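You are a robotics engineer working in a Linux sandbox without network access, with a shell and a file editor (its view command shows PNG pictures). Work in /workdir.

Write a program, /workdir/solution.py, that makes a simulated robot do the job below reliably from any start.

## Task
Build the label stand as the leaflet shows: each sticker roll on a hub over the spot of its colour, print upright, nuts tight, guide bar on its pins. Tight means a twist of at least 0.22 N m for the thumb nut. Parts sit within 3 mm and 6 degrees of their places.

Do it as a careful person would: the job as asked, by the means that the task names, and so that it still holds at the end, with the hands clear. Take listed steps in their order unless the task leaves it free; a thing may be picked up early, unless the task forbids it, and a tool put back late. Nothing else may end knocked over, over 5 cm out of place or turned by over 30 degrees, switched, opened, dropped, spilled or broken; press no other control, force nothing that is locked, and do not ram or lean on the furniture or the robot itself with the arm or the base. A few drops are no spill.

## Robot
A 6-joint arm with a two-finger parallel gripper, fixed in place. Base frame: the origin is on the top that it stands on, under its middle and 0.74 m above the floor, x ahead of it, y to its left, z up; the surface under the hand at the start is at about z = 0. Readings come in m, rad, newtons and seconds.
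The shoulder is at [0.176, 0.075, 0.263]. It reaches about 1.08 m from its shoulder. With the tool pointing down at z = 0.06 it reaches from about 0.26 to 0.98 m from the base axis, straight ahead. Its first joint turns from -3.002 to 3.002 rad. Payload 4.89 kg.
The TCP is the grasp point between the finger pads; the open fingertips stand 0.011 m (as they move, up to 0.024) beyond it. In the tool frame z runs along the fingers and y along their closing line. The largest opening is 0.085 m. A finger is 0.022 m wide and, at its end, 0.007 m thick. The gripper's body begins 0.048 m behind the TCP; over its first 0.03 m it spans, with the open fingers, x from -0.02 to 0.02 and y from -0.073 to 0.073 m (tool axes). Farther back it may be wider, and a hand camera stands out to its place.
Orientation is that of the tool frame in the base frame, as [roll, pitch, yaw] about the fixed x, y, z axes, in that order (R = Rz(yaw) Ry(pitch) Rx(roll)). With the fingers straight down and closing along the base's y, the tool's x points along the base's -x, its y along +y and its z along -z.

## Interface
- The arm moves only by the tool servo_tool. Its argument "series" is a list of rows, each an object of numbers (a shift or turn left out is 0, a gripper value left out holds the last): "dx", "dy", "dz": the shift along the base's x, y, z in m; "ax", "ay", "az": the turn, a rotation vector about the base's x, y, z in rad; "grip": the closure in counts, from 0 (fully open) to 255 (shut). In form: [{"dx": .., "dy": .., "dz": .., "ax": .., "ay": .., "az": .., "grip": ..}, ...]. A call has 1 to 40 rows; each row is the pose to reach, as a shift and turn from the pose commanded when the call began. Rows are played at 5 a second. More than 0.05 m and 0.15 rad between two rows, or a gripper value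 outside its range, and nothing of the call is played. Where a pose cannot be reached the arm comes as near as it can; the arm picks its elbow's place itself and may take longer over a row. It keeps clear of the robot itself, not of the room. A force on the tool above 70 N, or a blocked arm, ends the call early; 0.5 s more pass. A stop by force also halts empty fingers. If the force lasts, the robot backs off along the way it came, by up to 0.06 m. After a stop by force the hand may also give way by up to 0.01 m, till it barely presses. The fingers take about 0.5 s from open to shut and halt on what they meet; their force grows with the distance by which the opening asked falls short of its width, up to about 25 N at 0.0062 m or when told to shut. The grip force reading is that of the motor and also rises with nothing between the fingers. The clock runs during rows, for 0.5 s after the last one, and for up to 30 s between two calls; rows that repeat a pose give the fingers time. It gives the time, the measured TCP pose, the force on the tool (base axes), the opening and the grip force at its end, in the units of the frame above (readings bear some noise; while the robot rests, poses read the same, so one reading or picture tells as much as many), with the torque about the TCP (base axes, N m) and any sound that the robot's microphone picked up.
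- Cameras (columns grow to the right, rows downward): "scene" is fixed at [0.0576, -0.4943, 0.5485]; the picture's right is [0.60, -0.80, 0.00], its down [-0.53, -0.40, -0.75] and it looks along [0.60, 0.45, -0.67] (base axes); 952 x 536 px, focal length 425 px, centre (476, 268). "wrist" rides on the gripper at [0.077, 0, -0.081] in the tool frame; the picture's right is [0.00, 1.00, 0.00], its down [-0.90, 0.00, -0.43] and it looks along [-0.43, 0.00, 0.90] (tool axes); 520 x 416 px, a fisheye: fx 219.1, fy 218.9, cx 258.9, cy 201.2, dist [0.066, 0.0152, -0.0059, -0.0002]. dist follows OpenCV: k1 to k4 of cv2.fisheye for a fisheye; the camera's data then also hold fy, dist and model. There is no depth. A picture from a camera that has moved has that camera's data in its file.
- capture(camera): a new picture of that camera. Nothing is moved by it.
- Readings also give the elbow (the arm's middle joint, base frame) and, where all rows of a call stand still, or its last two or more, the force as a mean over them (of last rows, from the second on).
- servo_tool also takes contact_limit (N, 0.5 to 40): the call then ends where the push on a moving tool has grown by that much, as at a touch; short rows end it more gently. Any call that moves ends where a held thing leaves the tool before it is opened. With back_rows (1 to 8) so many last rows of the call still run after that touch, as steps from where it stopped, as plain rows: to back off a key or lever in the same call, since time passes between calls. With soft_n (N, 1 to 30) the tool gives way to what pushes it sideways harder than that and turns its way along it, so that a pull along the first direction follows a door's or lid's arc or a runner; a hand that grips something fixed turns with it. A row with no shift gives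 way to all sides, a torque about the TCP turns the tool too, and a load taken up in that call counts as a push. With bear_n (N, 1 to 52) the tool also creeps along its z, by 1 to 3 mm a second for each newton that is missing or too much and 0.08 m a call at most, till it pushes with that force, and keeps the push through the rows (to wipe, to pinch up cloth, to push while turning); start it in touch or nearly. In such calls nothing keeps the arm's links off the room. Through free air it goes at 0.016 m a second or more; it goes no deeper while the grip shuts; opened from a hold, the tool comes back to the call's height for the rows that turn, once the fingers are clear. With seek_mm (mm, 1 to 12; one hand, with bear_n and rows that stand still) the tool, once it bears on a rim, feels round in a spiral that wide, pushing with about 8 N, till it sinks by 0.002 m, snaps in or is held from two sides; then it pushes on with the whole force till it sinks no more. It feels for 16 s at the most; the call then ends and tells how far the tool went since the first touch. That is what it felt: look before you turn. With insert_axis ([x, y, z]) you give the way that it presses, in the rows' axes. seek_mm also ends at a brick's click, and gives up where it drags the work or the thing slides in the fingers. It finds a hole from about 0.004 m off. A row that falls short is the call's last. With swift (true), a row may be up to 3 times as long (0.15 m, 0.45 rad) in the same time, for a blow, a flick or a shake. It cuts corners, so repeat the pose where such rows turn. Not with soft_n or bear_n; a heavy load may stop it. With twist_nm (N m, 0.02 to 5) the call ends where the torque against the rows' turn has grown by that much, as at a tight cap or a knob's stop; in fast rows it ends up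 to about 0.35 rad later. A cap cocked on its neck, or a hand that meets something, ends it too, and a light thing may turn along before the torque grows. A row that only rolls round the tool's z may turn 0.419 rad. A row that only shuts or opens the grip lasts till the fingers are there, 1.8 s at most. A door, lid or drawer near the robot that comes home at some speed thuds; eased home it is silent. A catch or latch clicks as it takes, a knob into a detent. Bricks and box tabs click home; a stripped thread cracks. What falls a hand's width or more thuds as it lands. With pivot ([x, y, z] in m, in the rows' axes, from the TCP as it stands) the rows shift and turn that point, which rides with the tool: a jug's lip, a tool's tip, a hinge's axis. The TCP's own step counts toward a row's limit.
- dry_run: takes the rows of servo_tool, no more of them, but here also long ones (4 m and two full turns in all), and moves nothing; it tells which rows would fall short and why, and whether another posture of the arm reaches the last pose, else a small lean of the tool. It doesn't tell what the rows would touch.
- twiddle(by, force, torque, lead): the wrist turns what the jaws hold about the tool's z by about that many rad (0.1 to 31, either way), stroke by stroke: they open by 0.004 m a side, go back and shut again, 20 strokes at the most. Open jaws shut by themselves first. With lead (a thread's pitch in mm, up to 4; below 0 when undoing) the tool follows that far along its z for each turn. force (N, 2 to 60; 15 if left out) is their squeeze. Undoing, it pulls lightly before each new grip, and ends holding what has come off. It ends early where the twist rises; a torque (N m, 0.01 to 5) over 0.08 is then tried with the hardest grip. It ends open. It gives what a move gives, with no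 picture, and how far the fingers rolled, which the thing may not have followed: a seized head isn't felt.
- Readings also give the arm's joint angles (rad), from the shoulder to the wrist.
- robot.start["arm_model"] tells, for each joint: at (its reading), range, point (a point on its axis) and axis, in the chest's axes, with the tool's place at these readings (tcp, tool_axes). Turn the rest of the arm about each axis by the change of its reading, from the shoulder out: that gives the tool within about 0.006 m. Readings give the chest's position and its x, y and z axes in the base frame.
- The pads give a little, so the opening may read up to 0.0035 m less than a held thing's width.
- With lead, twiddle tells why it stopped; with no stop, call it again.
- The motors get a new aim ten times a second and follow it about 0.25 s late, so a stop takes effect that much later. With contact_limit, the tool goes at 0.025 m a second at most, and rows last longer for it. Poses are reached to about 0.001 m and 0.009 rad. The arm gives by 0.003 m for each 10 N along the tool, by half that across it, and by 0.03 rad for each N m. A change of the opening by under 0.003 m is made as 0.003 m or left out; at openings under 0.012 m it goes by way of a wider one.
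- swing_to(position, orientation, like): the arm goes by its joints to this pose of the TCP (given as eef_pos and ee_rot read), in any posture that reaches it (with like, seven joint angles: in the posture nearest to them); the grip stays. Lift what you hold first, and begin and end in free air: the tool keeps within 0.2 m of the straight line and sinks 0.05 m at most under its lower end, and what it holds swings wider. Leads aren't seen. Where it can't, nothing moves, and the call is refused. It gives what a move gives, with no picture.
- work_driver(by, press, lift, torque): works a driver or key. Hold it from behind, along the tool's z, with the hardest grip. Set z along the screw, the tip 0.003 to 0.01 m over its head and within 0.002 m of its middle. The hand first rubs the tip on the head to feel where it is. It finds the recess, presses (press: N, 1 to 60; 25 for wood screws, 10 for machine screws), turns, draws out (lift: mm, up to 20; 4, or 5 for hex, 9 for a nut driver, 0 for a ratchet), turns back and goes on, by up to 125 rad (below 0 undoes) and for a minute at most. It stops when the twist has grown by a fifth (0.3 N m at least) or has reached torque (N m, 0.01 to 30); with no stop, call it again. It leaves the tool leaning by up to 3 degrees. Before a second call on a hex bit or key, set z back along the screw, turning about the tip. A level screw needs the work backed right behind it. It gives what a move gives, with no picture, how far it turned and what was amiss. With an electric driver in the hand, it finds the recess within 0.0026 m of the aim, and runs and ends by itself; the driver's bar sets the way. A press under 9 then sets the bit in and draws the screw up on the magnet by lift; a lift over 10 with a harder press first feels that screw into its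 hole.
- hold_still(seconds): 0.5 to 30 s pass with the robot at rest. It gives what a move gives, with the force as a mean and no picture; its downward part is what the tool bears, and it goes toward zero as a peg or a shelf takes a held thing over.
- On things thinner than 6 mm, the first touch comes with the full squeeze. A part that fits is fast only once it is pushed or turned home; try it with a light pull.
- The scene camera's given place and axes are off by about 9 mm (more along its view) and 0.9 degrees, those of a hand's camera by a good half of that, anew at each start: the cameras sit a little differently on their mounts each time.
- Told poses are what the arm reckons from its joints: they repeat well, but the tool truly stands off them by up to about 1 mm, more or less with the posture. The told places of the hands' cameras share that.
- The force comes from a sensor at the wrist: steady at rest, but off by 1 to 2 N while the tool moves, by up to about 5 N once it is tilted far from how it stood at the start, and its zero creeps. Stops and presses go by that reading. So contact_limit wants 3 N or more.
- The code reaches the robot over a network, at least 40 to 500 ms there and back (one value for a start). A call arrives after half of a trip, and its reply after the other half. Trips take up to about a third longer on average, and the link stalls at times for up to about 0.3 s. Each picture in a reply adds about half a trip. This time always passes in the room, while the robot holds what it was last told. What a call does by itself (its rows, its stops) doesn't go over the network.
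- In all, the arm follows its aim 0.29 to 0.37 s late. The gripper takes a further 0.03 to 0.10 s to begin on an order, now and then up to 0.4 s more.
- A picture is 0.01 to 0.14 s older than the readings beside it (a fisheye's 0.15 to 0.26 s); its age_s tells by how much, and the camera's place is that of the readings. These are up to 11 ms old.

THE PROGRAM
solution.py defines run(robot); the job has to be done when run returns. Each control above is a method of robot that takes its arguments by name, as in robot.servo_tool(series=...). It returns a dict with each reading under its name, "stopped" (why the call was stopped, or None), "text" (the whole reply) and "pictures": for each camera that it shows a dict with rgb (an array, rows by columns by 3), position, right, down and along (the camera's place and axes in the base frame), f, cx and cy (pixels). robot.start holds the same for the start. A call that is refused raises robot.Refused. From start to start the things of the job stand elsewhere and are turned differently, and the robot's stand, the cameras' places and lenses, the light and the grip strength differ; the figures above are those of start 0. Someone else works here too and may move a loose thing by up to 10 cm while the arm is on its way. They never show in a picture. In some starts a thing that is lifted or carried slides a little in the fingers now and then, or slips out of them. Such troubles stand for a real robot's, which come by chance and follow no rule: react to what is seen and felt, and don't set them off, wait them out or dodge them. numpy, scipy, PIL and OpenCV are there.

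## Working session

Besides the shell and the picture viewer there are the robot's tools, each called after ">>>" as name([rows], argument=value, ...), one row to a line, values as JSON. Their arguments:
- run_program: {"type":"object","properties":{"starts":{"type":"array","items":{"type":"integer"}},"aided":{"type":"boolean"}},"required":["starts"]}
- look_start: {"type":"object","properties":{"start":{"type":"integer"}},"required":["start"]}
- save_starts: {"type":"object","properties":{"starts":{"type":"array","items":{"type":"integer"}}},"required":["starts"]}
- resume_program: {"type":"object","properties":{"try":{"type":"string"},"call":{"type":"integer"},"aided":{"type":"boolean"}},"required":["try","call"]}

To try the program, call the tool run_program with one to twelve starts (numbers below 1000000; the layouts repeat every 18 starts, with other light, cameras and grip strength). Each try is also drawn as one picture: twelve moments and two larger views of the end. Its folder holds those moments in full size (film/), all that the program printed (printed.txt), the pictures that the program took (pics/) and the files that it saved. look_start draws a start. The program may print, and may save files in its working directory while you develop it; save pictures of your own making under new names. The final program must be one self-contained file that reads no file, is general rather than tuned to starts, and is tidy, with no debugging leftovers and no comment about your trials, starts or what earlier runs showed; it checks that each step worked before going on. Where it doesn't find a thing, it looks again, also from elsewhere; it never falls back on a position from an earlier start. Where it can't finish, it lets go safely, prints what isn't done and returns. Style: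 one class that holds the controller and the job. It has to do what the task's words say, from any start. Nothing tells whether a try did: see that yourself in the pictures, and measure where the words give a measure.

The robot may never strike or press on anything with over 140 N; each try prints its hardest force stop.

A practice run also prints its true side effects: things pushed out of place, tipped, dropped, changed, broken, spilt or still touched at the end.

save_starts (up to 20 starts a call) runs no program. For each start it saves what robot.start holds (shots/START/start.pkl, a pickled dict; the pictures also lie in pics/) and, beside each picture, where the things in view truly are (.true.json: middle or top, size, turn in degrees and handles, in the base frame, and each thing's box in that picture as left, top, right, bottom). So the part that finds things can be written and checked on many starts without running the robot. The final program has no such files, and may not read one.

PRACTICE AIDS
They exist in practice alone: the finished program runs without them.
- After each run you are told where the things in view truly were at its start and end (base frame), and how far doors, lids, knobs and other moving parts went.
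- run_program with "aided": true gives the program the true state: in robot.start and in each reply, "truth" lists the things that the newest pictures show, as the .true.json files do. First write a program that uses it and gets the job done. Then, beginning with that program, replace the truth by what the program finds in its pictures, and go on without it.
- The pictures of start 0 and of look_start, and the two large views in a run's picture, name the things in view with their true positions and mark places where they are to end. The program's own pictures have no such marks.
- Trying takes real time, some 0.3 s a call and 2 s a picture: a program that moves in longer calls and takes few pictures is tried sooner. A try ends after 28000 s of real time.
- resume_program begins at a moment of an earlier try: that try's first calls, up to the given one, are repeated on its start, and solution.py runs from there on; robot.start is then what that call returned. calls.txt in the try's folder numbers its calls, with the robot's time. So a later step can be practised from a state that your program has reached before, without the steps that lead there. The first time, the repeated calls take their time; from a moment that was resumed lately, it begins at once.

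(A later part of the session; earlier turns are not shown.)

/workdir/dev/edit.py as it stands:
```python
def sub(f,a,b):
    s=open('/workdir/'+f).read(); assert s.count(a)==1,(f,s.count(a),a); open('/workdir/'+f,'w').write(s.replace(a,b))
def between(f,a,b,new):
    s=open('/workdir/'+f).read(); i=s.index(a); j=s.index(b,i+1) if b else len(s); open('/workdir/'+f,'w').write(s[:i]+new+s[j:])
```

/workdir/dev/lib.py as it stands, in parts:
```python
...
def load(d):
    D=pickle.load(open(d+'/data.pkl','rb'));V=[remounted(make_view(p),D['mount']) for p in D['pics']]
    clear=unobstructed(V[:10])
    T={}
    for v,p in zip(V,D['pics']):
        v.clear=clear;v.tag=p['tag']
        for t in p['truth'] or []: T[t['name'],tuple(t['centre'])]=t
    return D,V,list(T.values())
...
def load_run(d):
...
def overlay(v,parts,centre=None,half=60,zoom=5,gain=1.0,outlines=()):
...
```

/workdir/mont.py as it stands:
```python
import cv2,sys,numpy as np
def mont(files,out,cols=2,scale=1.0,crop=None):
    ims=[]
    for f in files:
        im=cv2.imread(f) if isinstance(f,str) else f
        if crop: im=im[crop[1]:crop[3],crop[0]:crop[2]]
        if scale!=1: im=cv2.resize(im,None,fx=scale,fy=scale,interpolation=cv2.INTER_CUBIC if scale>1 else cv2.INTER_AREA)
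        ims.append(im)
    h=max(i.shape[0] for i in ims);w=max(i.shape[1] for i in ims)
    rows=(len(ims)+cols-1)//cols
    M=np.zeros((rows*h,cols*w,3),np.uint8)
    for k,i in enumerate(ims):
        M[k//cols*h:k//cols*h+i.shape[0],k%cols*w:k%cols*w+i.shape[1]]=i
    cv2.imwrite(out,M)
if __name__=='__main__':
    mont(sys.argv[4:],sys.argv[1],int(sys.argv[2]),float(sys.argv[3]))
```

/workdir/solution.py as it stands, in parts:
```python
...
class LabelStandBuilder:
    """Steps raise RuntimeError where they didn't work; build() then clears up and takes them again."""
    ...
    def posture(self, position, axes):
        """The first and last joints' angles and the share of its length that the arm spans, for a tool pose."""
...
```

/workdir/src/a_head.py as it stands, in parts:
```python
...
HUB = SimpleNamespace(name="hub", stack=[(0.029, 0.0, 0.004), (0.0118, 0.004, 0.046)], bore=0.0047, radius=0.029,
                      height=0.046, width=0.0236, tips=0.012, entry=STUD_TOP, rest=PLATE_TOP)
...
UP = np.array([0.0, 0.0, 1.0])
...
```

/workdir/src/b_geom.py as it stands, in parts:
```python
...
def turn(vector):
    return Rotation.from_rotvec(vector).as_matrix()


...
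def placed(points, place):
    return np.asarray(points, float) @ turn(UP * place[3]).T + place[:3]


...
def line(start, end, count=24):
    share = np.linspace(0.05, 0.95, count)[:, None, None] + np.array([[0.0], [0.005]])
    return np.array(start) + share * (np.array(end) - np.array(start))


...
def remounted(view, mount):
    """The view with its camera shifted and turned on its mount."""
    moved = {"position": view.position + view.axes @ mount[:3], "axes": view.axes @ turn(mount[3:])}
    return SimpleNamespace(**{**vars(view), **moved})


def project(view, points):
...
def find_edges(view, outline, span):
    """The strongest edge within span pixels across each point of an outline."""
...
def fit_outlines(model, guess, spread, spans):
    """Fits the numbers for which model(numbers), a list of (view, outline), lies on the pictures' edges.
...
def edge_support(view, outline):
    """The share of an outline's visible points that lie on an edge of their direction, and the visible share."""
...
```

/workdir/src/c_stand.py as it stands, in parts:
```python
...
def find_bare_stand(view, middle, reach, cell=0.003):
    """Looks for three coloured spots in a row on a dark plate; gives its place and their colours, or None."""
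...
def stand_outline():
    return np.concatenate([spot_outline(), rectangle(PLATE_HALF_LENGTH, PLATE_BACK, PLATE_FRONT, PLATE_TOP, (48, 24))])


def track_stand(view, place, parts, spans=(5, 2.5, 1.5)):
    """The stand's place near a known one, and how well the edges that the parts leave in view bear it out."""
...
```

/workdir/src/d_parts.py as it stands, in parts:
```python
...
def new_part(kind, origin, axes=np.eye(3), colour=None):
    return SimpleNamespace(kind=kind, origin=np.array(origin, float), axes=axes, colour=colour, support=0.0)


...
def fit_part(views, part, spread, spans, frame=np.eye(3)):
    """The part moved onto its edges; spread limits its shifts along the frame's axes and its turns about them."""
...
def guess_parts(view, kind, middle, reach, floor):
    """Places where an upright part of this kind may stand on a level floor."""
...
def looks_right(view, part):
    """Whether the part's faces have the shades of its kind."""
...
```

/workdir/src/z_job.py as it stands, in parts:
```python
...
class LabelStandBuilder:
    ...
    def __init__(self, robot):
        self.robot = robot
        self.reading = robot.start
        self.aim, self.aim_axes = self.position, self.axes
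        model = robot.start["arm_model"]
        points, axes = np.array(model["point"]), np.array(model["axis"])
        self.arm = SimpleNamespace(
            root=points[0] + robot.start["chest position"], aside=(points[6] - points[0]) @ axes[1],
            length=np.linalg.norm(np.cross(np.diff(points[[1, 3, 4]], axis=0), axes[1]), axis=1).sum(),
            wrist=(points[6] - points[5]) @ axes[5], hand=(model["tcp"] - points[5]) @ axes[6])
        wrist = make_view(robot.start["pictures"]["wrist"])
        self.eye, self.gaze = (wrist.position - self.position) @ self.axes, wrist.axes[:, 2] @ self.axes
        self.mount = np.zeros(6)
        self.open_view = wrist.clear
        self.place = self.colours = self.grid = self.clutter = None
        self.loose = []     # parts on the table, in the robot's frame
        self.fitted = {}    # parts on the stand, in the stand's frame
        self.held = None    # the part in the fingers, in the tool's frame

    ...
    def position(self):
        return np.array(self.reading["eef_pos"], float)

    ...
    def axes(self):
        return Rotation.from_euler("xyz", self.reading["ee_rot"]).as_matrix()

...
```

>>> run_program(starts=[0,1,2,3,4,5,6,7], aided=true)

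```text
start 0: the program ran to its end; ended at 187 s after 95 calls; force stops 0; side effects: none; picture: runs/009_start0/film.png
truly, at the start (base frame, m): roll hub middle [1.02, -0.089, 0.023], turned 78.0 degrees; sticker roll middle [0.507, -0.223, 0.02], turned 74.0 degrees; roll hub middle [0.867, -0.065, 0.023], turned -44.0 degrees; sticker roll middle [0.485, -0.337, 0.02], turned 102.0 degrees; roll hub middle [0.937, -0.212, 0.023], turned 53.0 degrees; sticker roll middle [0.551, -0.004, 0.02], turned -45.0 degrees; guide bar middle [0.695, -0.356, 0.009], turned -11.0 degrees; thumb nut middle [0.766, -0.067, 0.009], turned -15.0 degrees; thumb nut middle [0.48, -0.148, 0.009], turned 74.0 degrees; thumb nut middle [0.729, 0.017, 0.009], turned 44.0 degrees; battery pack middle [0.385, -0.325, 0.011], turned 176.0 degrees; leaflet middle [0.72, -0.518, 0.133], turned -179.0 degrees; battery pack middle [0.3, -0.325, 0.011], turned 179.0 degrees; handheld scanner middle [0.395, -0.185, 0.011], turned -179.0 degrees; handheld scanner middle [0.31, -0.185, 0.011], turned -178.0 degrees; label stand base middle [0.73, -0.22, 0.037], turned -180.0 degrees
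truly, at the end (base frame, m): roll hub middle [1.02, -0.089, 0.023], turned 78.0 degrees; sticker roll middle [0.507, -0.223, 0.02], turned 74.0 degrees; roll hub middle [0.645, -0.234, 0.036], turned -60.0 degrees; sticker roll middle [0.485, -0.337, 0.02], turned 102.0 degrees; roll hub middle [0.73, -0.234, 0.036], turned -36.0 degrees; sticker roll middle [0.551, -0.004, 0.02], turned -45.0 degrees; guide bar middle [0.695, -0.356, 0.009], turned -11.0 degrees; thumb nut middle [0.766, -0.067, 0.009], turned -15.0 degrees; thumb nut middle [0.48, -0.148, 0.009], turned 74.0 degrees; thumb nut middle [0.729, 0.017, 0.009], turned 44.0 degrees; label stand base middle [0.73, -0.22, 0.037], turned 180.0 degrees; leaflet middle [0.72, -0.518, 0.133], turned -179.0 degrees
Step for the hub: a place is out of the arm's reach.
Step for the hub: a place is out of the arm's reach.
Step for the hub: a place is out of the arm's reach.
Step for the hub: a place is out of the arm's reach.
Step for the hub: a place is out of the arm's reach.
Not done: hub, roll, roll, roll, nut, nut, nut, guide bar

start 1: the program ran to its end; ended at 723 s after 397 calls; force stops 0; side effects: none; picture: runs/009_start1/film.png
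truly, at the start (base frame, m): roll hub middle [0.975, -0.231, 0.023], turned -9.0 degrees; sticker roll middle [0.381, -0.226, 0.02], turned 162.0 degrees; roll hub middle [0.872, -0.308, 0.023], turned 147.0 degrees; sticker roll middle [0.397, -0.312, 0.02], turned -2.0 degrees; roll hub middle [0.67, -0.087, 0.023], turned -170.0 degrees; sticker roll middle [0.585, -0.059, 0.02], turned 19.0 degrees; guide bar middle [0.63, -0.321, 0.009], turned 1.0 degrees; thumb nut middle [0.869, -0.196, 0.009], turned 73.0 degrees; thumb nut middle [0.832, -0.123, 0.009], turned -17.0 degrees; thumb nut middle [0.501, -0.001, 0.009], turned 105.0 degrees
truly, at the end (base frame, m): roll hub middle [0.975, -0.231, 0.023], turned -9.0 degrees; sticker roll middle [0.381, -0.226, 0.02], turned 162.0 degrees; roll hub middle [0.544, -0.234, 0.036], turned 131.0 degrees; sticker roll middle [0.397, -0.312, 0.02], turned -2.0 degrees; roll hub middle [0.688, -0.088, 0.023], turned -171.0 degrees; sticker roll middle [0.585, -0.059, 0.02], turned 19.0 degrees; guide bar middle [0.63, -0.321, 0.009], turned 1.0 degrees; thumb nut middle [0.869, -0.196, 0.009], turned 73.0 degrees; thumb nut middle [0.832, -0.123, 0.009], turned -17.0 degrees; thumb nut middle [0.501, -0.001, 0.009], turned 105.0 degrees; label stand base middle [0.63, -0.22, 0.037], turned 180.0 degrees; leaflet middle [0.646, -0.498, 0.133], turned 176.0 degrees; handheld scanner middle [0.295, -0.185, 0.011], turned -179.0 degrees; battery pack middle [0.285, -0.325, 0.011], turned 176.0 degrees
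Step for the hub: the stand was not found.
Step for the hub: the stand was not found.
Step for the hub: the stand is not where it was.
Step for the hub: a place is out of the arm's reach.
Step for the hub: a place is out of the arm's reach.
Step for the hub: a place is out of the arm's reach.
Step for the hub: a place is out of the arm's reach.
Step for the hub: a place is out of the arm's reach.
Not done: hub, hub, roll, roll, roll, nut, nut, nut, guide bar

start 2: the program ran to its end; ended at 112 s after 68 calls; force stops 0; side effects: none; picture: runs/009_start2/film.png
truly, at the start (base frame, m): roll hub middle [0.961, -0.183, 0.023], turned -17.0 degrees; sticker roll middle [0.633, -0.163, 0.02], turned 178.0 degrees; roll hub middle [0.92, -0.42, 0.023], turned -21.0 degrees; sticker roll middle [0.432, -0.29, 0.02], turned 88.0 degrees; roll hub middle [0.83, -0.185, 0.023], turned 157.0 degrees; sticker roll middle [0.505, -0.136, 0.02], turned -7.0 degrees; guide bar middle [0.734, -0.363, 0.009], turned -2.0 degrees; thumb nut middle [0.518, -0.01, 0.009], turned 58.0 degrees; thumb nut middle [0.662, -0.038, 0.009], turned -32.0 degrees; thumb nut middle [0.748, -0.177, 0.009], turned -105.0 degrees; battery pack middle [0.285, -0.375, 0.011], turned 176.0 degrees; battery pack middle [0.2, -0.375, 0.011], turned 179.0 degrees; leaflet middle [0.602, -0.537, 0.133], turned 171.0 degrees; leaflet middle [-0.05, -0.564, 0.133], turned -180.0 degrees
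truly, at the end (base frame, m): roll hub middle [0.961, -0.183, 0.023], turned -17.0 degrees; sticker roll middle [0.633, -0.163, 0.02], turned 178.0 degrees; roll hub middle [0.92, -0.42, 0.023], turned -21.0 degrees; sticker roll middle [0.432, -0.29, 0.02], turned 88.0 degrees; roll hub middle [0.545, -0.283, 0.036], turned 128.0 degrees; sticker roll middle [0.505, -0.136, 0.02], turned -7.0 degrees; guide bar middle [0.734, -0.363, 0.009], turned -2.0 degrees; thumb nut middle [0.518, -0.01, 0.009], turned 58.0 degrees; thumb nut middle [0.662, -0.038, 0.009], turned -32.0 degrees; thumb nut middle [0.748, -0.177, 0.009], turned -105.0 degrees; label stand base middle [0.63, -0.27, 0.037], turned 180.0 degrees; leaflet middle [0.602, -0.537, 0.133], turned 171.0 degrees; handheld scanner middle [0.295, -0.235, 0.011], turned -179.0 degrees; battery pack middle [0.285, -0.375, 0.011], turned 176.0 degrees
Step for the hub: a place is out of the arm's reach.
Step for the hub: a place is out of the arm's reach.
Step for the hub: a place is out of the arm's reach.
Step for the hub: a place is out of the arm's reach.
Step for the hub: a place is out of the arm's reach.
Not done: hub, hub, roll, roll, roll, nut, nut, nut, guide bar

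start 3: the program ran to its end; ended at 375 s after 218 calls; force stops 0; side effects: none; picture: runs/009_start3/film.png
truly, at the start (base frame, m): roll hub middle [0.76, -0.148, 0.023], turned 37.0 degrees; sticker roll middle [0.586, -0.077, 0.02], turned 15.0 degrees; roll hub middle [0.963, -0.347, 0.023], turned -25.0 degrees; sticker roll middle [0.376, -0.359, 0.02], turned 88.0 degrees; roll hub middle [0.793, -0.03, 0.023], turned -29.0 degrees; sticker roll middle [0.5, -0.12, 0.02], turned 11.0 degrees; guide bar middle [0.675, -0.395, 0.009], turned -18.0 degrees; thumb nut middle [0.888, -0.218, 0.009], turned 24.0 degrees; thumb nut middle [0.709, -0.041, 0.009], turned 91.0 degrees; thumb nut middle [0.403, -0.119, 0.009], turned 111.0 degrees; label stand base middle [0.63, -0.27, 0.037], turned -180.0 degrees; handheld scanner middle [0.295, -0.235, 0.011], turned -179.0 degrees; handheld scanner middle [0.21, -0.235, 0.011], turned -178.0 degrees; battery pack middle [0.285, -0.375, 0.011], turned 176.0 degrees; leaflet middle [0.583, -0.559, 0.133], turned -180.0 degrees
truly, at the end (base frame, m): roll hub middle [0.545, -0.284, 0.036], turned 67.0 degrees; sticker roll middle [0.586, -0.077, 0.02], turned 15.0 degrees; roll hub middle [0.963, -0.347, 0.023], turned -25.0 degrees; sticker roll middle [0.376, -0.359, 0.02], turned 88.0 degrees; roll hub middle [0.63, -0.284, 0.036], turned -42.0 degrees; sticker roll middle [0.5, -0.12, 0.02], turned 11.0 degrees; guide bar middle [0.675, -0.395, 0.009], turned -18.0 degrees; thumb nut middle [0.888, -0.218, 0.009], turned 24.0 degrees; thumb nut middle [0.709, -0.041, 0.009], turned 91.0 degrees; thumb nut middle [0.403, -0.119, 0.009], turned 111.0 degrees; label stand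 base middle [0.63, -0.27, 0.037], turned 180.0 degrees
Step for the hub: no loose hub is to be seen.
Step for the hub: no loose hub is to be seen.
Step for the hub: no loose hub is to be seen.
Step for the hub: no loose hub is to be seen.
Step for the hub: no loose hub is to be seen.
Not done: hub, roll, roll, roll, nut, nut, nut, guide bar

start 4: the program ran to its end; ended at 147 s after 86 calls; force stops 0; side effects: none; picture: runs/009_start4/film.png
truly, at the start (base frame, m): roll hub middle [0.872, -0.179, 0.023], turned 159.0 degrees; sticker roll middle [0.697, -0.121, 0.02], turned 129.0 degrees; roll hub middle [0.958, -0.087, 0.023], turned 85.0 degrees; sticker roll middle [0.442, -0.429, 0.02], turned 64.0 degrees; roll hub middle [0.984, -0.278, 0.023], turned -90.0 degrees; sticker roll middle [0.484, -0.182, 0.02], turned -178.0 degrees; guide bar middle [0.68, -0.376, 0.009], turned 170.0 degrees; thumb nut middle [0.837, -0.033, 0.009], turned 156.0 degrees; thumb nut middle [0.561, 0.034, 0.009], turned -20.0 degrees; thumb nut middle [0.608, -0.107, 0.009], turned -155.0 degrees; label stand base middle [0.68, -0.27, 0.037], turned -180.0 degrees
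truly, at the end (base frame, m): roll hub middle [0.89, -0.219, 0.023], turned -139.0 degrees; sticker roll middle [0.697, -0.121, 0.02], turned 129.0 degrees; roll hub middle [0.595, -0.284, 0.036], turned 99.0 degrees; sticker roll middle [0.442, -0.429, 0.02], turned 64.0 degrees; roll hub middle [0.984, -0.278, 0.023], turned -90.0 degrees; sticker roll middle [0.484, -0.182, 0.02], turned -178.0 degrees; guide bar middle [0.68, -0.376, 0.009], turned 170.0 degrees; thumb nut middle [0.837, -0.033, 0.009], turned 156.0 degrees; thumb nut middle [0.561, 0.034, 0.009], turned -20.0 degrees; thumb nut middle [0.608, -0.107, 0.009], turned -155.0 degrees; label stand base middle [0.68, -0.27, 0.037], turned -180.0 degrees; leaflet middle [0.715, -0.558, 0.133], turned -178.0 degrees; handheld scanner middle [0.345, -0.235, 0.011], turned -179.0 degrees; battery pack middle [0.335, -0.375, 0.011], turned 176.0 degrees
Step for the hub: the hub slipped out of the fingers.
Step for the hub: a place is out of the arm's reach.
Step for the hub: a place is out of the arm's reach.
Step for the hub: a place is out of the arm's reach.
Step for the hub: a place is out of the arm's reach.
Step for the hub: a place is out of the arm's reach.
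Not done: hub, hub, roll, roll, roll, nut, nut, nut, guide bar

start 5: the program ran to its end; ended at 785 s after 364 calls; force stops 0; side effects: none; picture: runs/009_start5/film.png
truly, at the start (base frame, m): roll hub middle [0.772, -0.183, 0.023], turned 142.0 degrees; sticker roll middle [0.36, -0.316, 0.02], turned 163.0 degrees; roll hub middle [0.902, -0.25, 0.023], turned 84.0 degrees; sticker roll middle [0.332, -0.408, 0.02], turned -13.0 degrees; roll hub middle [0.804, -0.433, 0.023], turned 57.0 degrees; sticker roll middle [0.397, -0.095, 0.02], turned -133.0 degrees; guide bar middle [0.571, -0.393, 0.009], turned 178.0 degrees; thumb nut middle [0.585, -0.028, 0.009], turned 163.0 degrees; thumb nut middle [0.599, -0.121, 0.009], turned 74.0 degrees; thumb nut middle [0.516, -0.157, 0.009], turned 115.0 degrees; label stand base middle [0.58, -0.27, 0.037], turned -180.0 degrees
truly, at the end (base frame, m): roll hub middle [0.494, -0.282, 0.036], turned 142.0 degrees; sticker roll middle [0.664, -0.284, 0.037], turned 169.0 degrees; roll hub middle [0.665, -0.284, 0.036], turned 13.0 degrees; sticker roll middle [0.579, -0.283, 0.037], turned -74.0 degrees; roll hub middle [0.58, -0.282, 0.036], turned 26.0 degrees; sticker roll middle [0.493, -0.282, 0.037], turned -148.0 degrees; guide bar middle [0.571, -0.393, 0.009], turned 178.0 degrees; thumb nut middle [0.504, -0.14, 0.009], turned 86.0 degrees; thumb nut middle [0.598, -0.136, 0.009], turned 98.0 degrees; thumb nut middle [0.494, -0.282, 0.068], turned 80.0 degrees; label stand base middle [0.579, -0.269, 0.037], turned 179.0 degrees; handheld scanner middle [0.245, -0.235, 0.011], turned -179.0 degrees
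Step for the hub: the stand is not where it was.
Step for the hub: the hub slipped out of the fingers.
Step for the nut: the nut doesn't sit in its place.
Step for the nut: the nut doesn't sit in its place.
Step for the nut: the nut could not be lined up.
Step for the nut: the nut doesn't sit in its place.
Step for the nut: the nut didn't go over its peg.
Not done: nut, nut, nut, guide bar

start 6: the program ran to its end; ended at 594 s after 350 calls; force stops 0; side effects: none; picture: runs/009_start6/film.png
truly, at the start (base frame, m): roll hub middle [0.715, -0.209, 0.023], turned 122.0 degrees; sticker roll middle [0.481, -0.011, 0.02], turned 170.0 degrees; roll hub middle [0.723, -0.328, 0.023], turned 92.0 degrees; sticker roll middle [0.292, -0.287, 0.02], turned 48.0 degrees; roll hub middle [0.842, -0.28, 0.023], turned -87.0 degrees; sticker roll middle [0.353, -0.09, 0.02], turned 74.0 degrees; guide bar middle [0.55, -0.381, 0.009], turned 173.0 degrees; thumb nut middle [0.821, -0.094, 0.009], turned 32.0 degrees; thumb nut middle [0.336, -0.38, 0.009], turned -27.0 degrees; thumb nut middle [0.447, -0.153, 0.009], turned 29.0 degrees; battery pack middle [0.185, -0.375, 0.011], turned 176.0 degrees; battery pack middle [0.1, -0.375, 0.011], turned 179.0 degrees; leaflet middle [0.532, -0.536, 0.133], turned 175.0 degrees; leaflet middle [-0.15, -0.564, 0.133], turned -180.0 degrees; handheld scanner middle [0.195, -0.235, 0.011], turned -179.0 degrees; handheld scanner middle [0.11, -0.235, 0.011], turned -178.0 degrees
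truly, at the end (base frame, m): roll hub middle [0.444, -0.284, 0.036], turned 82.0 degrees; sticker roll middle [0.614, -0.284, 0.037], turned 118.0 degrees; roll hub middle [0.53, -0.284, 0.036], turned 2.0 degrees; sticker roll middle [0.53, -0.284, 0.037], turned 49.0 degrees; roll hub middle [0.614, -0.284, 0.036], turned -133.0 degrees; sticker roll middle [0.444, -0.284, 0.037], turned 73.0 degrees; guide bar middle [0.55, -0.381, 0.009], turned 173.0 degrees; thumb nut middle [0.538, -0.136, 0.009], turned -9.0 degrees; thumb nut middle [0.45, -0.136, 0.009], turned 112.0 degrees; thumb nut middle [0.445, -0.284, 0.075], turned -136.0 degrees; label stand base middle [0.53, -0.27, 0.037], turned 180.0 degrees; handheld scanner middle [0.195, -0.235, 0.011], turned -179.0 degrees; handheld scanner middle [0.11, -0.235, 0.011], turned -178.0 degrees; battery pack middle [0.185, -0.375, 0.011], turned 176.0 degrees; leaflet middle [0.532, -0.536, 0.133], turned 175.0 degrees
Step for the nut: the nut doesn't sit in its place.
Step for the nut: the nut could not be lined up.
Step for the nut: the nut doesn't sit in its place.
Step for the nut: the nut could not be lined up.
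Step for the nut: the nut could not be lined up.
Not done: nut, nut, nut, guide bar

start 7: the program ran to its end; ended at 698 s after 448 calls; force stops 0; side effects: none; picture: runs/009_start7/film.png
truly, at the start (base frame, m): roll hub middle [0.726, -0.353, 0.023], turned 129.0 degrees; sticker roll middle [0.285, -0.136, 0.02], turned 166.0 degrees; roll hub middle [0.866, -0.262, 0.023], turned 97.0 degrees; sticker roll middle [0.294, -0.267, 0.02], turned -173.0 degrees; roll hub middle [0.713, -0.165, 0.023], turned 99.0 degrees; sticker roll middle [0.386, -0.024, 0.02], turned -11.0 degrees; guide bar middle [0.548, -0.351, 0.009], turned 161.0 degrees; thumb nut middle [0.792, -0.258, 0.009], turned 8.0 degrees; thumb nut middle [0.559, -0.039, 0.009], turned -76.0 degrees; thumb nut middle [0.414, -0.096, 0.009], turned -103.0 degrees; label stand base middle [0.53, -0.22, 0.037], turned -180.0 degrees
truly, at the end (base frame, m): roll hub middle [0.53, -0.234, 0.036], turned 39.0 degrees; sticker roll middle [0.615, -0.234, 0.037], turned -179.0 degrees; roll hub middle [0.615, -0.234, 0.036], turned 36.0 degrees; sticker roll middle [0.529, -0.234, 0.037], turned 173.0 degrees; roll hub middle [0.445, -0.234, 0.036], turned 96.0 degrees; sticker roll middle [0.445, -0.235, 0.037], turned -10.0 degrees; guide bar middle [0.548, -0.351, 0.009], turned 161.0 degrees; thumb nut middle [0.635, -0.091, 0.027], turned -92.0 degrees; thumb nut middle [0.634, -0.091, 0.009], turned -76.0 degrees; thumb nut middle [0.445, -0.234, 0.075], turned -114.0 degrees; label stand base middle [0.53, -0.22, 0.037], turned 180.0 degrees
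Step for the nut: the nut doesn't sit in its place.
Step for the nut: the nut could not be lined up.
Step for the nut: the nut could not be lined up.
Step for the nut: the nut could not be taken.
Step for the nut: the nut could not be taken.
Not done: nut, nut, nut, guide bar
```

```bash
cd /workdir && python3 - <<'EOF'
import pickle,numpy as np
np.set_printoptions(suppress=True,precision=4,linewidth=200)
from types import SimpleNamespace
s=pickle.load(open('shots/0/start.pkl','rb'))
m=s['arm_model']
for k in m: print(k,np.array(m[k]))
import solution as S
j=S.LabelStandBuilder(SimpleNamespace(start=s))
print(j.arm)
for x in (.8,.9,.95,.98):print(x,j.posture(np.array([x,0,.06]),S.TOOL_DOWN),j.posture(np.array([x,0,.135]),S.TOOL_DOWN).stretch)
print(j.posture(j.position,j.axes))
EOF
grep -v "#" runs/009_start1/log.txt | head -30 | cut -c1-160; grep -n -B6 "!!" runs/009_start5/log.txt | head -50 | cut -c1-200
```

```text
at [-0.9987  0.2765  0.      1.6321  1.909   1.5706 -0.9989]
range [[-2.9671  2.9671]
 [-1.6581  1.9548]
 [ 0.      0.    ]
 [ 0.0349  2.8623]
 [-1.1519  4.7648]
 [-2.9671  2.9671]
 [-3.0543  3.0543]]
point [[ 0.06    0.      0.    ]
 [ 0.176   0.0747  0.    ]
 [ 0.176   0.0747  0.    ]
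 [ 0.1287 -0.0938  0.4089]
 [ 0.329  -0.4047  0.279 ]
 [ 0.4357 -0.3359  0.279 ]
 [ 0.4899 -0.4201  0.1791]]
axis [[ 0.      0.      1.    ]
 [ 0.8407  0.5415  0.    ]
 [ 0.      0.      0.    ]
 [ 0.8407  0.5415  0.    ]
 [-0.8407 -0.5415  0.    ]
 [-0.5415  0.8407 -0.0005]
 [ 0.0004 -0.0003 -1.    ]]
slides [False False False False False False False]
tcp [ 0.49   -0.4201  0.037 ]
tool_axes [[-1.     -0.0003 -0.0004]
 [-0.0003  1.     -0.0003]
 [ 0.0004 -0.0003 -1.    ]]
namespace(root=array([0.0601, 0.0002, 0.2629]), aside=np.float64(0.13393278000000006), length=np.float64(0.8170331807594897), wrist=np.float64(-0.10008629000000001), hand=np.float64(0.24204698000000002))
0.8 namespace(heading=np.float64(-0.1822884023294632), roll=np.float64(-0.1822884023294632), stretch=np.float64(1.0142655634594713), forearm_end=array([ 0.8741, -0.1499,  0.302 ])) 1.0227206649621359
0.9 namespace(heading=np.float64(-0.1603845538445112), roll=np.float64(-0.1603845538445112), stretch=np.float64(1.138341935568541), forearm_end=array([ 0.9774, -0.1482,  0.302 ])) 1.1458818820431567
0.95 namespace(heading=np.float64(-0.15130197121539643), roll=np.float64(-0.15130197121539643), stretch=np.float64(1.2002347525652381), forearm_end=array([ 1.0288, -0.1475,  0.302 ])) 1.2073882501441584
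0.98 namespace(heading=np.float64(-0.14633169935012194), roll=np.float64(-0.14633169935012194), stretch=np.float64(1.2373332902209349), forearm_end=array([ 1.0595, -0.1471,  0.302 ])) 1.244273521541706
namespace(heading=np.float64(-0.9988002448717103), roll=np.float64(-0.999392978350831), stretch=np.float64(0.906667540176002), forearm_end=array([ 0.4316, -0.5768,  0.5419]))
= take_stock None 
    roll red o[ 382.3 -226.1   -1.1] z[0. 0. 1.] s0.81
    roll yellow o[ 398.7 -310.9   -1.1] z[0. 0. 1.] s0.83
    hub  o[ 873.5 -306.1   -1.1] z[0. 0. 1.] s0.83
    hub  o[670.6 -86.2  -1.1] z[0. 0. 1.] s0.85
    roll green o[584.6 -58.4  -1.1] z[0. 0. 1.] s0.96
    nut  o[501.2  -0.6  -1.1] z[0. 0. 1.] s0.88
    nut  o[ 869.  -193.6   -1.1] z[0. 0. 1.] s0.90
    nut  o[ 832.5 -121.7   -1.1] z[0. 0. 1.] s0.93
    guide bar  o[ 631.2 -319.4   -1.1] z[0. 0. 1.] s0.94
> fit hub 0
= follow_stand True [ 630.91 -232.66   -1.11] 0.11
= height_on_stand None 
> fetch hub None
> grip hub  o[670.5 -85.7  -1.1] z[0. 0. 1.] s0.81 [-7.5  0.   0. ]
= measure_held None hub  o[ 2.3 -0.1 36.2] z[-0.043  0.001 -0.999] s0.80 tilt2.5 TRUE d[-0.6  1.9 -1. ] tilt0
> carry_over [-0.085  0.     0.013]
> line_up [-0.085  0.     0.013]
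= measure_held None hub  o[ 2.1 -0.1 36.2] z[-0.043  0.001 -0.999] s0.78 tilt0.1 TRUE d[-0.   1.4 -0.7] tilt2
= follow_stand False [ 630.91 -232.66   -1.11] 0.11
!! line_up the stand is not where it was
!! fit the stand is not where it was
> set_down
> carry_over [0.0559 0.1479 0.    ]
> fit hub 0
= follow_stand True [ 630.58 -232.94   -1.11] 0.17
= height_on_stand None 
> fetch hub None
> grip hub  o[ 873.4 -306.1   -1.1] z[0. 0. 1.] s0.97 [127.5  43.    0. ]
= measure_held None hub  o[-20.1   0.   32.7] z[ 0.679 -0.003 -0.734] s0.80 tilt0.1 TRUE d[ 1.1  2.2 -1.1] tilt0
133-  #90 t175.7 servo  [ 897.  -244.6  135.1] [134.5  43.1  -0.3] F [-0.1, 0.2, -1.7] op 0.0227  
134-  #91 t178.1 servo  [ 660.5 -277.7  156. ] [119.5  42.4  -0.2] F [0.0, -0.2, -1.6] op 0.0227  
135-> line_up [0.085 0.    0.013]
136-  #92 capture pic28
137-= measure_held None hub  o[-38.7  -0.2  52.9] z[ 0.676 -0.002 -0.737] s0.77 tilt0.1 TRUE d[ 0.4  0.3 -3.1] tilt0
138-= follow_stand False [ 580.13 -284.08   -0.09] 0.05
139:!! line_up the stand is not where it was
140:!! fit the stand is not where it was
--
189-  #123 t241.4 servo  [ 703.6 -139.3  126.8] [-7.6  0.  -0.2] F [0.0, -0.8, -0.3] op 0.0231  
190-  #124 capture pic37
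191-= measure_held None hub  o[-0.   0.3 36.1] z[ 0.    -0.004 -1.   ] s0.72 tilt0.0 TRUE d[-0.3 -0.1 -0.3] tilt0
192-> carry_over [0.085 0.    0.013]
193-  #125 t243.5 servo  [ 703.6 -139.3  126.7] [-7.6  0.  -0.2] F [-0.3, -1.0, -0.5] op 0.0231  
194-  #126 t245.0 servo  [ 669.7 -263.4  127.6] [-7.6  0.   0.1] F [0.2, -0.8, 0.9] op 0.0 stopped in row 5: the held thing left the tool; the commanded pose is  
195:!! carry_over the hub slipped out of the fingers
196:!! fit the hub slipped out of the fingers
--
408-  #262 t463.1 servo  [ 494.  -283.5  135.2] [22.7  0.3  0.5] F [0.5, -0.7, 0.2] op 0.0512  
409-  #263 t464.6 servo  [ 494.  -283.4  135. ] [21.1 -0.2 -0.1] F [0.2, -0.4, -0.3] op 0.0512  
410-  #264 t466.1 servo  [ 494.  -283.4  135. ] [21.1 -0.2 -0.1] F [0.1, -0.2, 0.0] op 0.0852  
411-  #265 capture pic77
412-= follow_stand True [ 579.73 -283.63   -0.09] -0.22
413-= height_on_stand None 
414:!! fit the nut doesn't sit in its place
--
421-= height_on_stand 0.008302570113781875 
422-  #270 t472.4 servo  [ 494.  -283.4  135. ] [21.1 -0.2 -0.1] F [0.2, 0.0, -0.1] op 0.0852  
423-  #271 t473.6 servo  [ 494.  -283.4  135. ] [21.1 -0.2 -0.1] F [0.4, -0.4, -0.2] op 0.0852  
424-  #272 capture pic79
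425-= follow_stand True [ 579.72 -283.63   -0.09] -0.25
426-= height_on_stand None 
427:!! fit the nut doesn't sit in its place
--
474-  #303 t518.1 servo {'contact_limit': 5.0} [ 494.4 -283.5  110.4] [-21.7   0.1  -0.1] F [0.2, -0.5, 1.0] op 0.0372 stopped in row 2: the force on the tool changed by as much as was aske 
475-  #304 capture pic89
476-= measure_held None nut  o[-0.8  0.1 26.5] z[-0.001  0.002 -1.   ] s0.89 tilt0.3 TRUE d[ 1.2 -0.7 -1.1] tilt0
477-= follow_stand True [ 579.66 -283.71   -0.09] 0.10
478-  #305 t520.0 servo  [ 493.3 -283.3  110.5] [-21.7  -0.3   0.2] F [0.4, -0.4, 1.0] op 0.0372  
479-  #306 t521.3 servo {'contact_limit': 5.0} [ 493.3 -283.3  110.4] [-21.7  -0.3   0.2] F [0.2, -0.1, 1.5] op 0.0372 stopped in row 2: the force on the tool changed by as much as was aske 
480:!! line_up the nut could not be lined up
481:!! fit the nut could not be lined up
--
510-  #327 t709.3 servo  [ 494.2 -281.9  135.2] [-115.     0.5   -0.3] F [0.6, 0.1, -0.6] op 0.0553  
511-  #328 t714.2 servo  [ 494.6 -283.   135.1] [20.5  0.1 -0.2] F [0.3, -0.6, -0.5] op 0.0553  
512-  #329 t715.8 servo  [ 494.6 -283.   135.1] [20.5  0.1 -0.2] F [0.4, -0.5, -0.6] op 0.0852  
513-  #330 capture pic92
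514-= follow_stand True [ 578.88 -282.77   -0.09] -0.72
515-= height_on_stand None 
516:!! fit the nut doesn't sit in its place
```

```bash
cd /workdir && python3 - <<'EOF'
exec(open('dev/edit.py').read())
sub('src/z_job.py','wrist=(points[6] - points[5]) @ axes[5]','wrist=(points[5] - points[6]) @ axes[5]')
EOF
grep -B2 "follow_stand False" runs/009_start*/log.txt | grep capture; grep -n "capture" runs/009_start1/log.txt | head -3;  grep -n -m1 -B2 "take_stock" runs/009_start1/log.txt | cut -c1-100; sed -n 118,136p runs/009_start5/log.txt | cut -c1-170
```

```text
runs/009_start1/log.txt-  #345 capture pic157
runs/009_start3/log.txt-  #105 capture pic36
runs/009_start3/log.txt-  #133 capture pic47
runs/009_start3/log.txt-  #161 capture pic58
runs/009_start3/log.txt-  #189 capture pic69
runs/009_start3/log.txt-  #217 capture pic80
runs/009_start5/log.txt-  #92 capture pic28
2:  #2 capture pic0
4:  #4 capture pic1
6:  #6 capture pic2
326-  #326 t596.8 servo  [713.7 -71.6 310.2] [-5.9  0.  -0. ] F [-0.2, 0.1, 0.4] op 0.0853  
327-  #327 capture pic151
328:= take_stock None 
  #78 t156.6 servo  [ 582.  -282.6  134.8] [134.1  42.5   0.1] F [-0.9, -0.1, -1.5] op 0.0852  
  #79 t159.5 servo  [ 896.2 -244.5  135.6] [134.5  43.1  -0.3] F [-0.4, 0.4, -0.4] op 0.0852  
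  #80 capture pic24
> grip hub  o[ 902.8 -250.2   -0.1] z[0. 0. 1.] s0.96 [135.  43.   0.]
  #81 t161.6 servo  [ 896.3 -244.5  135.5] [134.5  43.1  -0.3] F [-0.8, 0.5, -0.3] op 0.0372  
  #82 t163.4 servo  [ 896.7 -244.6   77.1] [134.5  43.1  -0.3] F [0.3, 0.1, -0.6] op 0.0372  
  #83 capture pic25
  #84 t165.3 servo  [ 896.7 -244.6   77.2] [134.5  43.1  -0.3] F [-0.1, 0.3, -0.3] op 0.0372  
  #85 t168.2 servo {'contact_limit': 5.0} [ 896.6 -244.7   36.7] [134.5  43.1  -0.3] F [-0.1, -0.1, -0.6] op 0.0372  
  #86 t169.7 servo  [ 896.5 -244.7   36.8] [134.6  43.2  -0.2] F [-0.3, 0.0, -0.2] op 0.0231  
  #87 capture pic26
  #88 t172.2 servo  [ 896.7 -244.5  128.1] [134.5  43.1  -0.3] F [-0.5, 0.1, -1.5] op 0.0227  
  #89 capture pic27
= measure_held None hub  o[-38.6  -0.1  52.9] z[ 0.676 -0.002 -0.737] s0.68 tilt0.6 TRUE d[ 0.4  0.2 -2.9] tilt1
> carry_over [0.085 0.    0.013]
  #90 t175.7 servo  [ 897.  -244.6  135.1] [134.5  43.1  -0.3] F [-0.1, 0.2, -1.7] op 0.0227  
  #91 t178.1 servo  [ 660.5 -277.7  156. ] [119.5  42.4  -0.2] F [0.0, -0.2, -1.6] op 0.0227  
> line_up [0.085 0.    0.013]
  #92 capture pic28
```

```bash
cd /workdir && cat > dev/t10.py <<'EOF'
exec(open('/workdir/dev/lib.py').read())
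ims=[]
for d,i in (('009_start1',157),('009_start5',28),('009_start3',36)):
    D,V=load_run(d);v=V[i];pl=v.p['place']
    p,s=track_stand(v,pl,[]);print(d,(p-pl)*1000,s)
    ims.append(overlay(v,[],centre=(260,208),half=208,zoom=1,outlines=[placed(stand_outline()[:,0],p)]))
    if d[-1]=='1':
        for k in range(12):
            s=find_bare_stand(V[k],pl,.35);print(k,s and s.place)
        extra=[overlay(V[k],[],centre=(260,208),half=208,zoom=1) for k in (0,1,3)]
mont(ims+extra,'view/a.png',3,1.25)
EOF
python3 dev/t10.py; head -30 runs/009_start1/log.txt | cut -c1-80
```

```text
009_start1 [-1.275  -0.1837  0.      1.9627] 0.6186046511627907
0 [ 0.6279 -0.2327  0.      0.    ]
1 [ 0.6289 -0.2337  0.      0.    ]
2 [ 0.6299 -0.2357  0.      0.    ]
3 [ 0.6279 -0.2327  0.      0.    ]
4 [ 0.6279 -0.2327  0.      0.    ]
5 [ 0.6279 -0.2327  0.      0.    ]
6 [ 0.6279 -0.2347  0.      0.0179]
7 [ 0.6289 -0.2327  0.      0.    ]
8 [ 0.6289 -0.2327  0.      0.    ]
9 [ 0.6249 -0.2327  0.      0.    ]
10 [ 0.6289 -0.2327  0.      0.    ]
11 [ 0.6279 -0.2327  0.      0.    ]
009_start5 [-5.139  -0.0556  0.      0.4421] 0.0
009_start3 [-0.2849  0.0156  0.     -2.1634] 0.6529968454258676
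  #1 t3.7 servo  [ 626.3 -231.7  310.1] [-22.3   0.3  -0. ] F [0.0, 0.1, 0.2] op
  #2 capture pic0
  #3 t8.3 servo  [ 648.  -199.8  156.6] [63.9 25.9 -0. ] F [-0.9, 1.2, -0.8] op 
  #4 capture pic1
  #5 t11.5 servo  [ 598.3 -265.1  153.8] [46.7 -5.8  0.1] F [0.3, 0.1, 0.4] op 0
  #6 capture pic2
  #7 t15.4 servo  [ 593.9 -203.3  153.6] [-39.5  -5.6  -0.2] F [-0.5, -0.1, 0.5]
  #8 capture pic3
  #9 t18.2 servo  [ 593.6 -203.5  310.4] [-39.4  -5.6  -0.1] F [-0.4, 0.5, 0.3] 
  #10 t20.1 servo  [ 618.3 -221.6  310. ] [-21.4  -0.1  -0.1] F [-0.3, 0.0, 0.2]
  #11 capture pic4
  #12 t24.7 servo  [ 647.2 -199.5  157.2] [64.5 25.8  0.1] F [-0.6, 0.9, -0.7] o
  #13 capture pic5
  #14 t27.9 servo  [ 598.5 -265.5  154.2] [47.2 -5.9  0.1] F [0.3, 0.3, 0.3] op 
  #15 capture pic6
  #16 t31.9 servo  [ 593.8 -204.2  153.4] [-38.7  -5.7  -0.1] F [-0.4, 0.1, 0.1]
  #17 capture pic7
  #18 t34.5 servo  [ 593.4 -204.1  310.1] [-38.7  -5.7  -0.1] F [-0.1, 0.0, 0.1]
  #19 t37.8 servo  [532.2 152.1 310.3] [17.9  0.1  0.1] F [0.0, -0.2, 0.3] op 0.
  #20 capture pic8
  #21 capture pic9
  #22 t42.2 servo  [ 620.1 -219.1  310. ] [-21.1   0.1   0.3] F [0.1, 0.2, 0.2] 
  #23 capture pic10
  #24 t46.8 servo  [ 647.5 -200.3  156.9] [64.8 25.8  0.3] F [-0.8, 0.8, -0.5] o
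  #25 capture pic11
  #26 t50.0 servo  [ 598.9 -265.6  153.4] [47.5 -5.6 -0.1] F [0.0, -0.4, 0.2] op
  #27 capture pic12
  #28 t53.9 servo  [ 593.2 -204.1  153.4] [-38.3  -5.7  -0.2] F [-0.3, -0.3, 0.4
  #29 capture pic13
  #30 t56.8 servo  [ 593.1 -204.2  309.8] [-38.2  -5.6  -0.2] F [-0.2, 0.0, 0.2]
```

View /workdir/view/a.png

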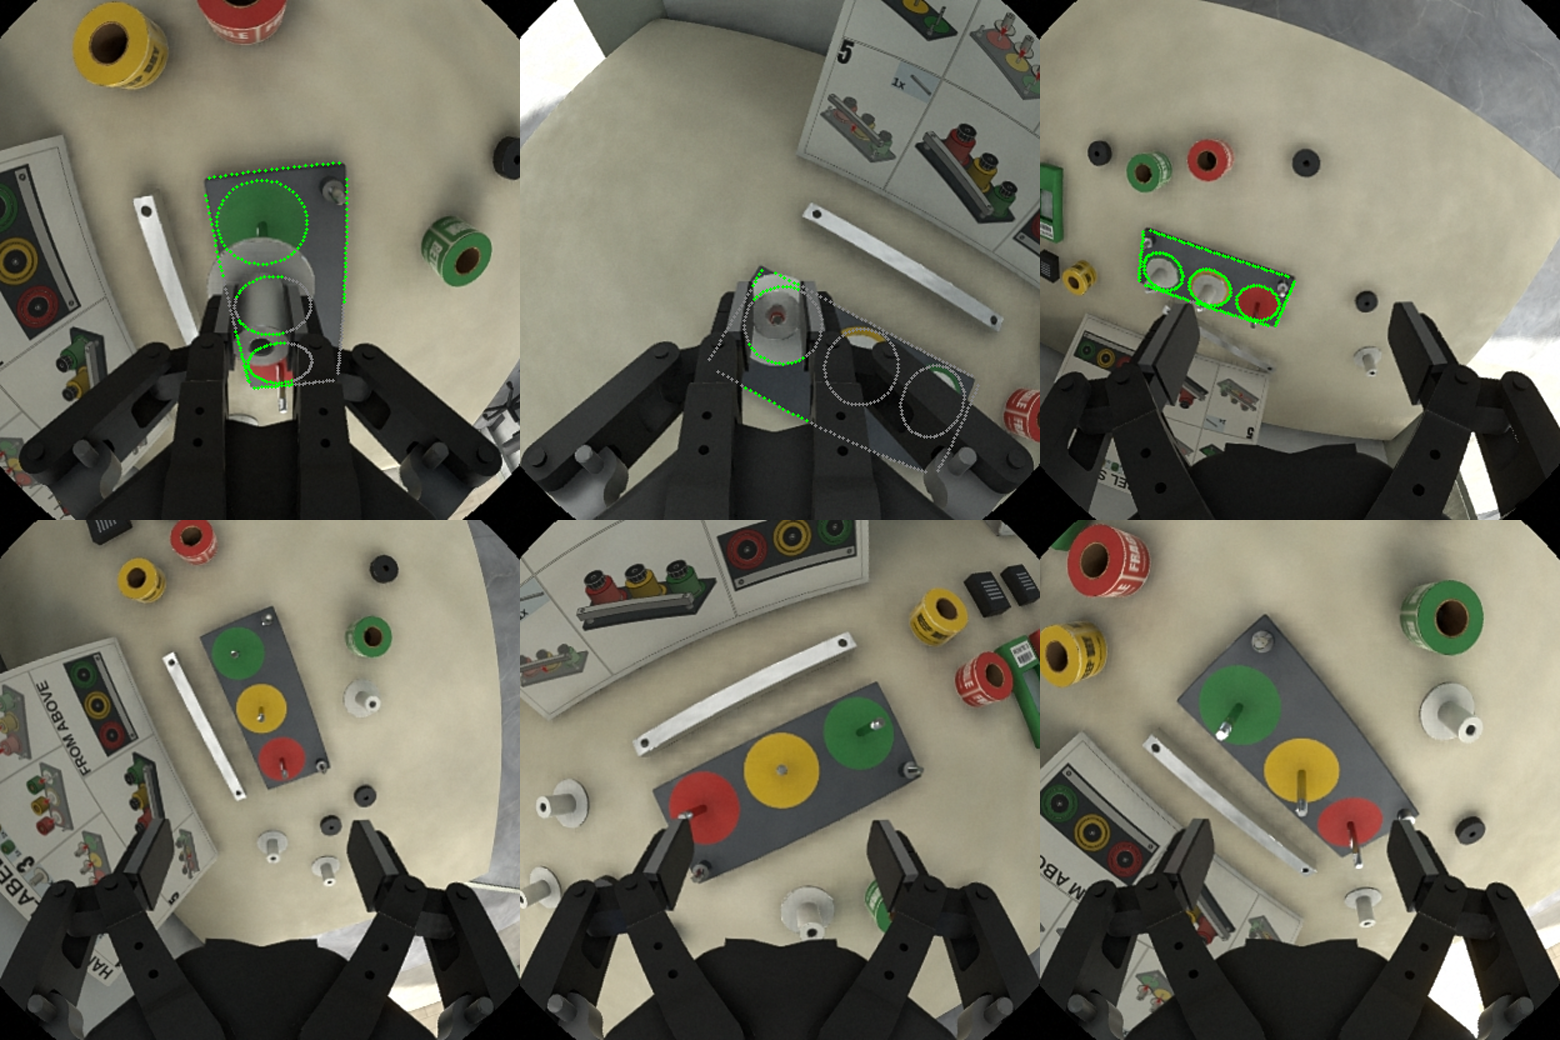

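```bash
cd /workdir && cat > dev/t11.py <<'EOF'
exec(open('/workdir/dev/lib.py').read())
for n in range(8):
    D,V=load_run(f'009_start{n}');k=[i for i,v in enumerate(V) if np.any(v.p['mount'])][0]
    pl=V[k].p['place'];m=V[k].p['mount']
    W=V[k-10:k]
    print(n,(m*1000).round(1),(pl*1000).round(1),np.array([edge_support(v,placed(stand_outline(),pl))[0] for v in W]).round(2))
    def model(x):
        o=placed(stand_outline(),x[:4]);R=[]
        for v in W:
            u=remounted(v,x[4:10]);u.focal=v.focal*(1+x[10]);u.centre=v.centre+x[11:13];R.append((u,o))
        return R
    for sp in ([0,0,0],[.02,3,3]):
        x=fit_outlines(model,np.r_[pl,np.zeros(9)],[.03,.03,.003,.1]+[.005]*3+[.012]*3+sp,(3,2,1.5))
        res=np.concatenate([(lambda e:e.offset[e.weight>.9])(find_edges(v,o,1.5)) for v,o in model(x)])
        print('    ',(x[:11]*1000).round(1),x[11:].round(1),np.median(np.abs(res)).round(3))
EOF
python3 dev/t11.py
```

```text
0 [-2.3  3.7  2.2 -1.2 -4.5  3.1] [ 730.2 -233.8    0.3    0.7] [0.94 0.98 0.8  0.94 0.9  0.99 0.88 0.95 0.94 0.85]
     [ 730.3 -233.8   -0.6    0.8    0.    -0.1   -0.     0.    -0.1   -0.4    0. ] [0. 0.] 0.194
     [ 730.3 -233.8   -0.5    1.    -0.1   -0.1    0.1    3.9   -7.6   -0.9   -0.3] [-1.8 -0.9] 0.191
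1 [-1.6 -0.9 -9.5 -4.1 -0.7 -8.6] [ 630.5 -232.6   -1.1    3. ] [0.96 0.99 0.79 0.93 0.93 0.99 0.9  0.95 0.99 0.92]
     [ 630.6 -232.6   -1.8    3.    -0.1   -0.1   -0.2   -0.3    0.4   -0.1    0. ] [0. 0.] 0.177
     [ 630.6 -232.6   -1.7    3.7   -0.3   -0.3    0.4   -1.2   -7.    -1.1   -2.1] [-1.8  0. ] 0.168
2 [ 2.3  5.4 -3.3 -3.1  4.4  5.9] [ 629.7 -284.8   -0.1   -0.1] [0.96 0.98 0.91 0.93 0.92 0.98 0.86 0.91 0.96 0.81]
     [ 629.8 -284.9   -1.1    0.2    0.    -0.    -0.     0.1   -0.1   -0.5    0. ] [0. 0.] 0.221
     [ 629.8 -284.9   -0.9    0.4   -0.1   -0.4    1.1    6.7   -3.    -0.8   -3.3] [-0.7 -1.8] 0.214
3 [1.4 0.6 2.7 4.  5.  7.6] [ 630.6 -284.7    0.3   -0.3] [0.97 0.99 0.89 0.91 0.92 0.98 0.88 0.95 0.96 0.79]
     [ 630.6 -284.7   -0.4   -0.2    0.     0.    -0.1    0.3   -0.    -0.3    0. ] [0. 0.] 0.198
     [ 630.6 -284.7   -0.3    0.3   -0.2   -0.3    0.5    7.1   -6.5   -1.2   -1.7] [-1.6 -1.7] 0.188
4 [ 0.2  0.   6.1  2.4 -6.5 -5.4] [ 680.5 -283.2   -0.1    0.6] [0.96 0.99 0.87 0.9  0.91 0.99 0.87 0.94 0.95 0.8 ]
     [ 680.5 -283.2   -1.1    0.8    0.1   -0.3   -0.1   -0.5   -0.3   -0.4    0. ] [0. 0.] 0.214
     [ 680.5 -283.2   -1.     1.3   -0.    -0.4    0.8   -4.3   -4.9   -0.9   -3.2] [-1.1  0.7] 0.213
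5 [ 1.   1.4 -4.1 -7.7 -2.7  6.9] [ 580.2 -283.8   -0.1   -0.5] [0.98 0.99 0.92 0.9  0.92 0.99 0.88 0.94 0.98 0.82]
     [ 580.2 -283.8   -0.9   -0.2   -0.    -0.1   -0.1   -0.     0.2   -0.4    0. ] [0. 0.] 0.189
     [ 580.2 -283.8   -0.8    0.2   -0.2   -0.3    0.3    4.4   -3.7   -1.    -1.1] [-1.  -1.1] 0.187
6 [-5.4  2.1  1.  -2.6  0.4 -3.4] [ 529.9 -284.3   -0.    -0.2] [0.96 0.97 0.94 0.92 0.9  0.99 0.87 0.94 0.98 0.81]
     [ 529.9 -284.3   -1.    -0.1   -0.1   -0.    -0.     0.     0.5   -0.2    0. ] [0. 0.] 0.212
     [ 530.  -284.3   -0.7    0.1   -0.2   -0.6    1.5    3.1   -2.1   -0.6   -4.8] [-0.7 -1.1] 0.209
7 [-3.2  0.9  1.8 -3.8  2.3  8.7] [ 530.8 -234.1    0.2    1.5] [0.95 0.98 0.84 0.9  0.93 0.99 0.88 0.94 1.   0.89]
     [ 530.9 -234.1   -0.5    1.5   -0.1   -0.1   -0.3   -0.7    0.5   -0.1    0. ] [0. 0.] 0.24
     [ 530.9 -234.1   -0.3    1.9   -0.5   -0.5    0.1    8.4   -7.8   -1.2   -0.9] [-2.1 -2.3] 0.227
```

```bash
cd /workdir && cat > dev/t12.py <<'EOF'
exec(open('/workdir/dev/lib.py').read())
for n in (0,1,2,3,6):
    D,V=load_run(f'009_start{n}');k=[i for i,v in enumerate(V) if np.any(v.p['mount'])][0]
    pl=V[k].p['place'];W=V[k-10:k]
    def model(x):
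        R=[]
        for v in W:
            e=(v.position-pl[:3])@turn(UP*pl[3]);h,b,f,z,z0=x
            L=[line([-h,b,0],[h,b,0])+UP*(z if e[1]>-.04 else z0),line([-h,f,0],[h,f,0])+UP*(z if e[1]<.068 else z0),
               line([h,b,0],[h,f,0])+UP*(z if e[0]<.128 else z0),line([-h,b,0],[-h,f,0])+UP*(z if e[0]>-.128 else z0)]
            R.append((v,placed(np.concatenate(L),pl)))
        return R
    x=fit_outlines(model,[.128,-.04,.068,.013,0],[.003]*5,(3,2,1.5))
    res=np.concatenate([(lambda e:e.offset[e.weight>.9])(find_edges(v,o,1.5)) for v,o in model(x)])
    print(n,(x*1000).round(2),np.median(np.abs(res)).round(3),np.array([edge_support(v,o)[0] for v,o in model(x)]).round(2))
D,V=load_run('009_start3')
c=np.array([.963,-.347,0]);ims=[]
for i in list(range(10))+list(range(25,38)):
    v=V[i];px=project(v,c+UP*.046);dist=np.linalg.norm((v.position-c)[:2])
    if dist<.26:
        f=fit_part([v],new_part(HUB,c),[.005,.005,0,0,0,0],(4,2,1.5))
        g=[np.linalg.norm(p.origin-c) for p in guess_parts(v,HUB,v.position,.8*v.position[2],0)]
        print(i,dist.round(2),round(f.support,2),round(f.seen,2),looks_right(v,f),min(g).round(4),len(g));ims.append(overlay(v,[f],half=30,zoom=5))
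mont(ims,'view/a.png',4)
EOF
python3 dev/t12.py
```

```text
0 [127.96 -39.96  67.97  11.57   4.95] 0.126 [0.94 0.99 0.95 0.93 0.9  0.98 0.91 0.93 0.93 0.95]
1 [127.9  -39.95  67.92  11.48   5.09] 0.121 [0.97 0.98 0.93 0.92 0.93 0.98 0.92 0.93 1.   0.97]
2 [127.98 -40.04  67.89  11.27   3.51] 0.155 [0.96 0.96 0.91 0.84 0.88 0.97 0.88 0.9  0.94 0.91]
3 [127.89 -39.87  67.81  11.68   4.11] 0.136 [0.97 0.96 0.92 0.87 0.9  0.97 0.93 0.92 0.98 0.91]
6 [128.02 -39.97  67.86  11.26   4.17] 0.132 [0.97 0.98 0.91 0.85 0.87 0.98 0.91 0.94 1.   0.97]Traceback (most recent call last):
  File "/workdir/dev/t12.py", line 24, in <module>
    mont(ims,'view/a.png',4)
    ~~~~^^^^^^^^^^^^^^^^^^^^
  File "/workdir/mont.py", line 9, in mont
    h=max(i.shape[0] for i in ims);w=max(i.shape[1] for i in ims)
ValueError: max() iterable argument is empty
```

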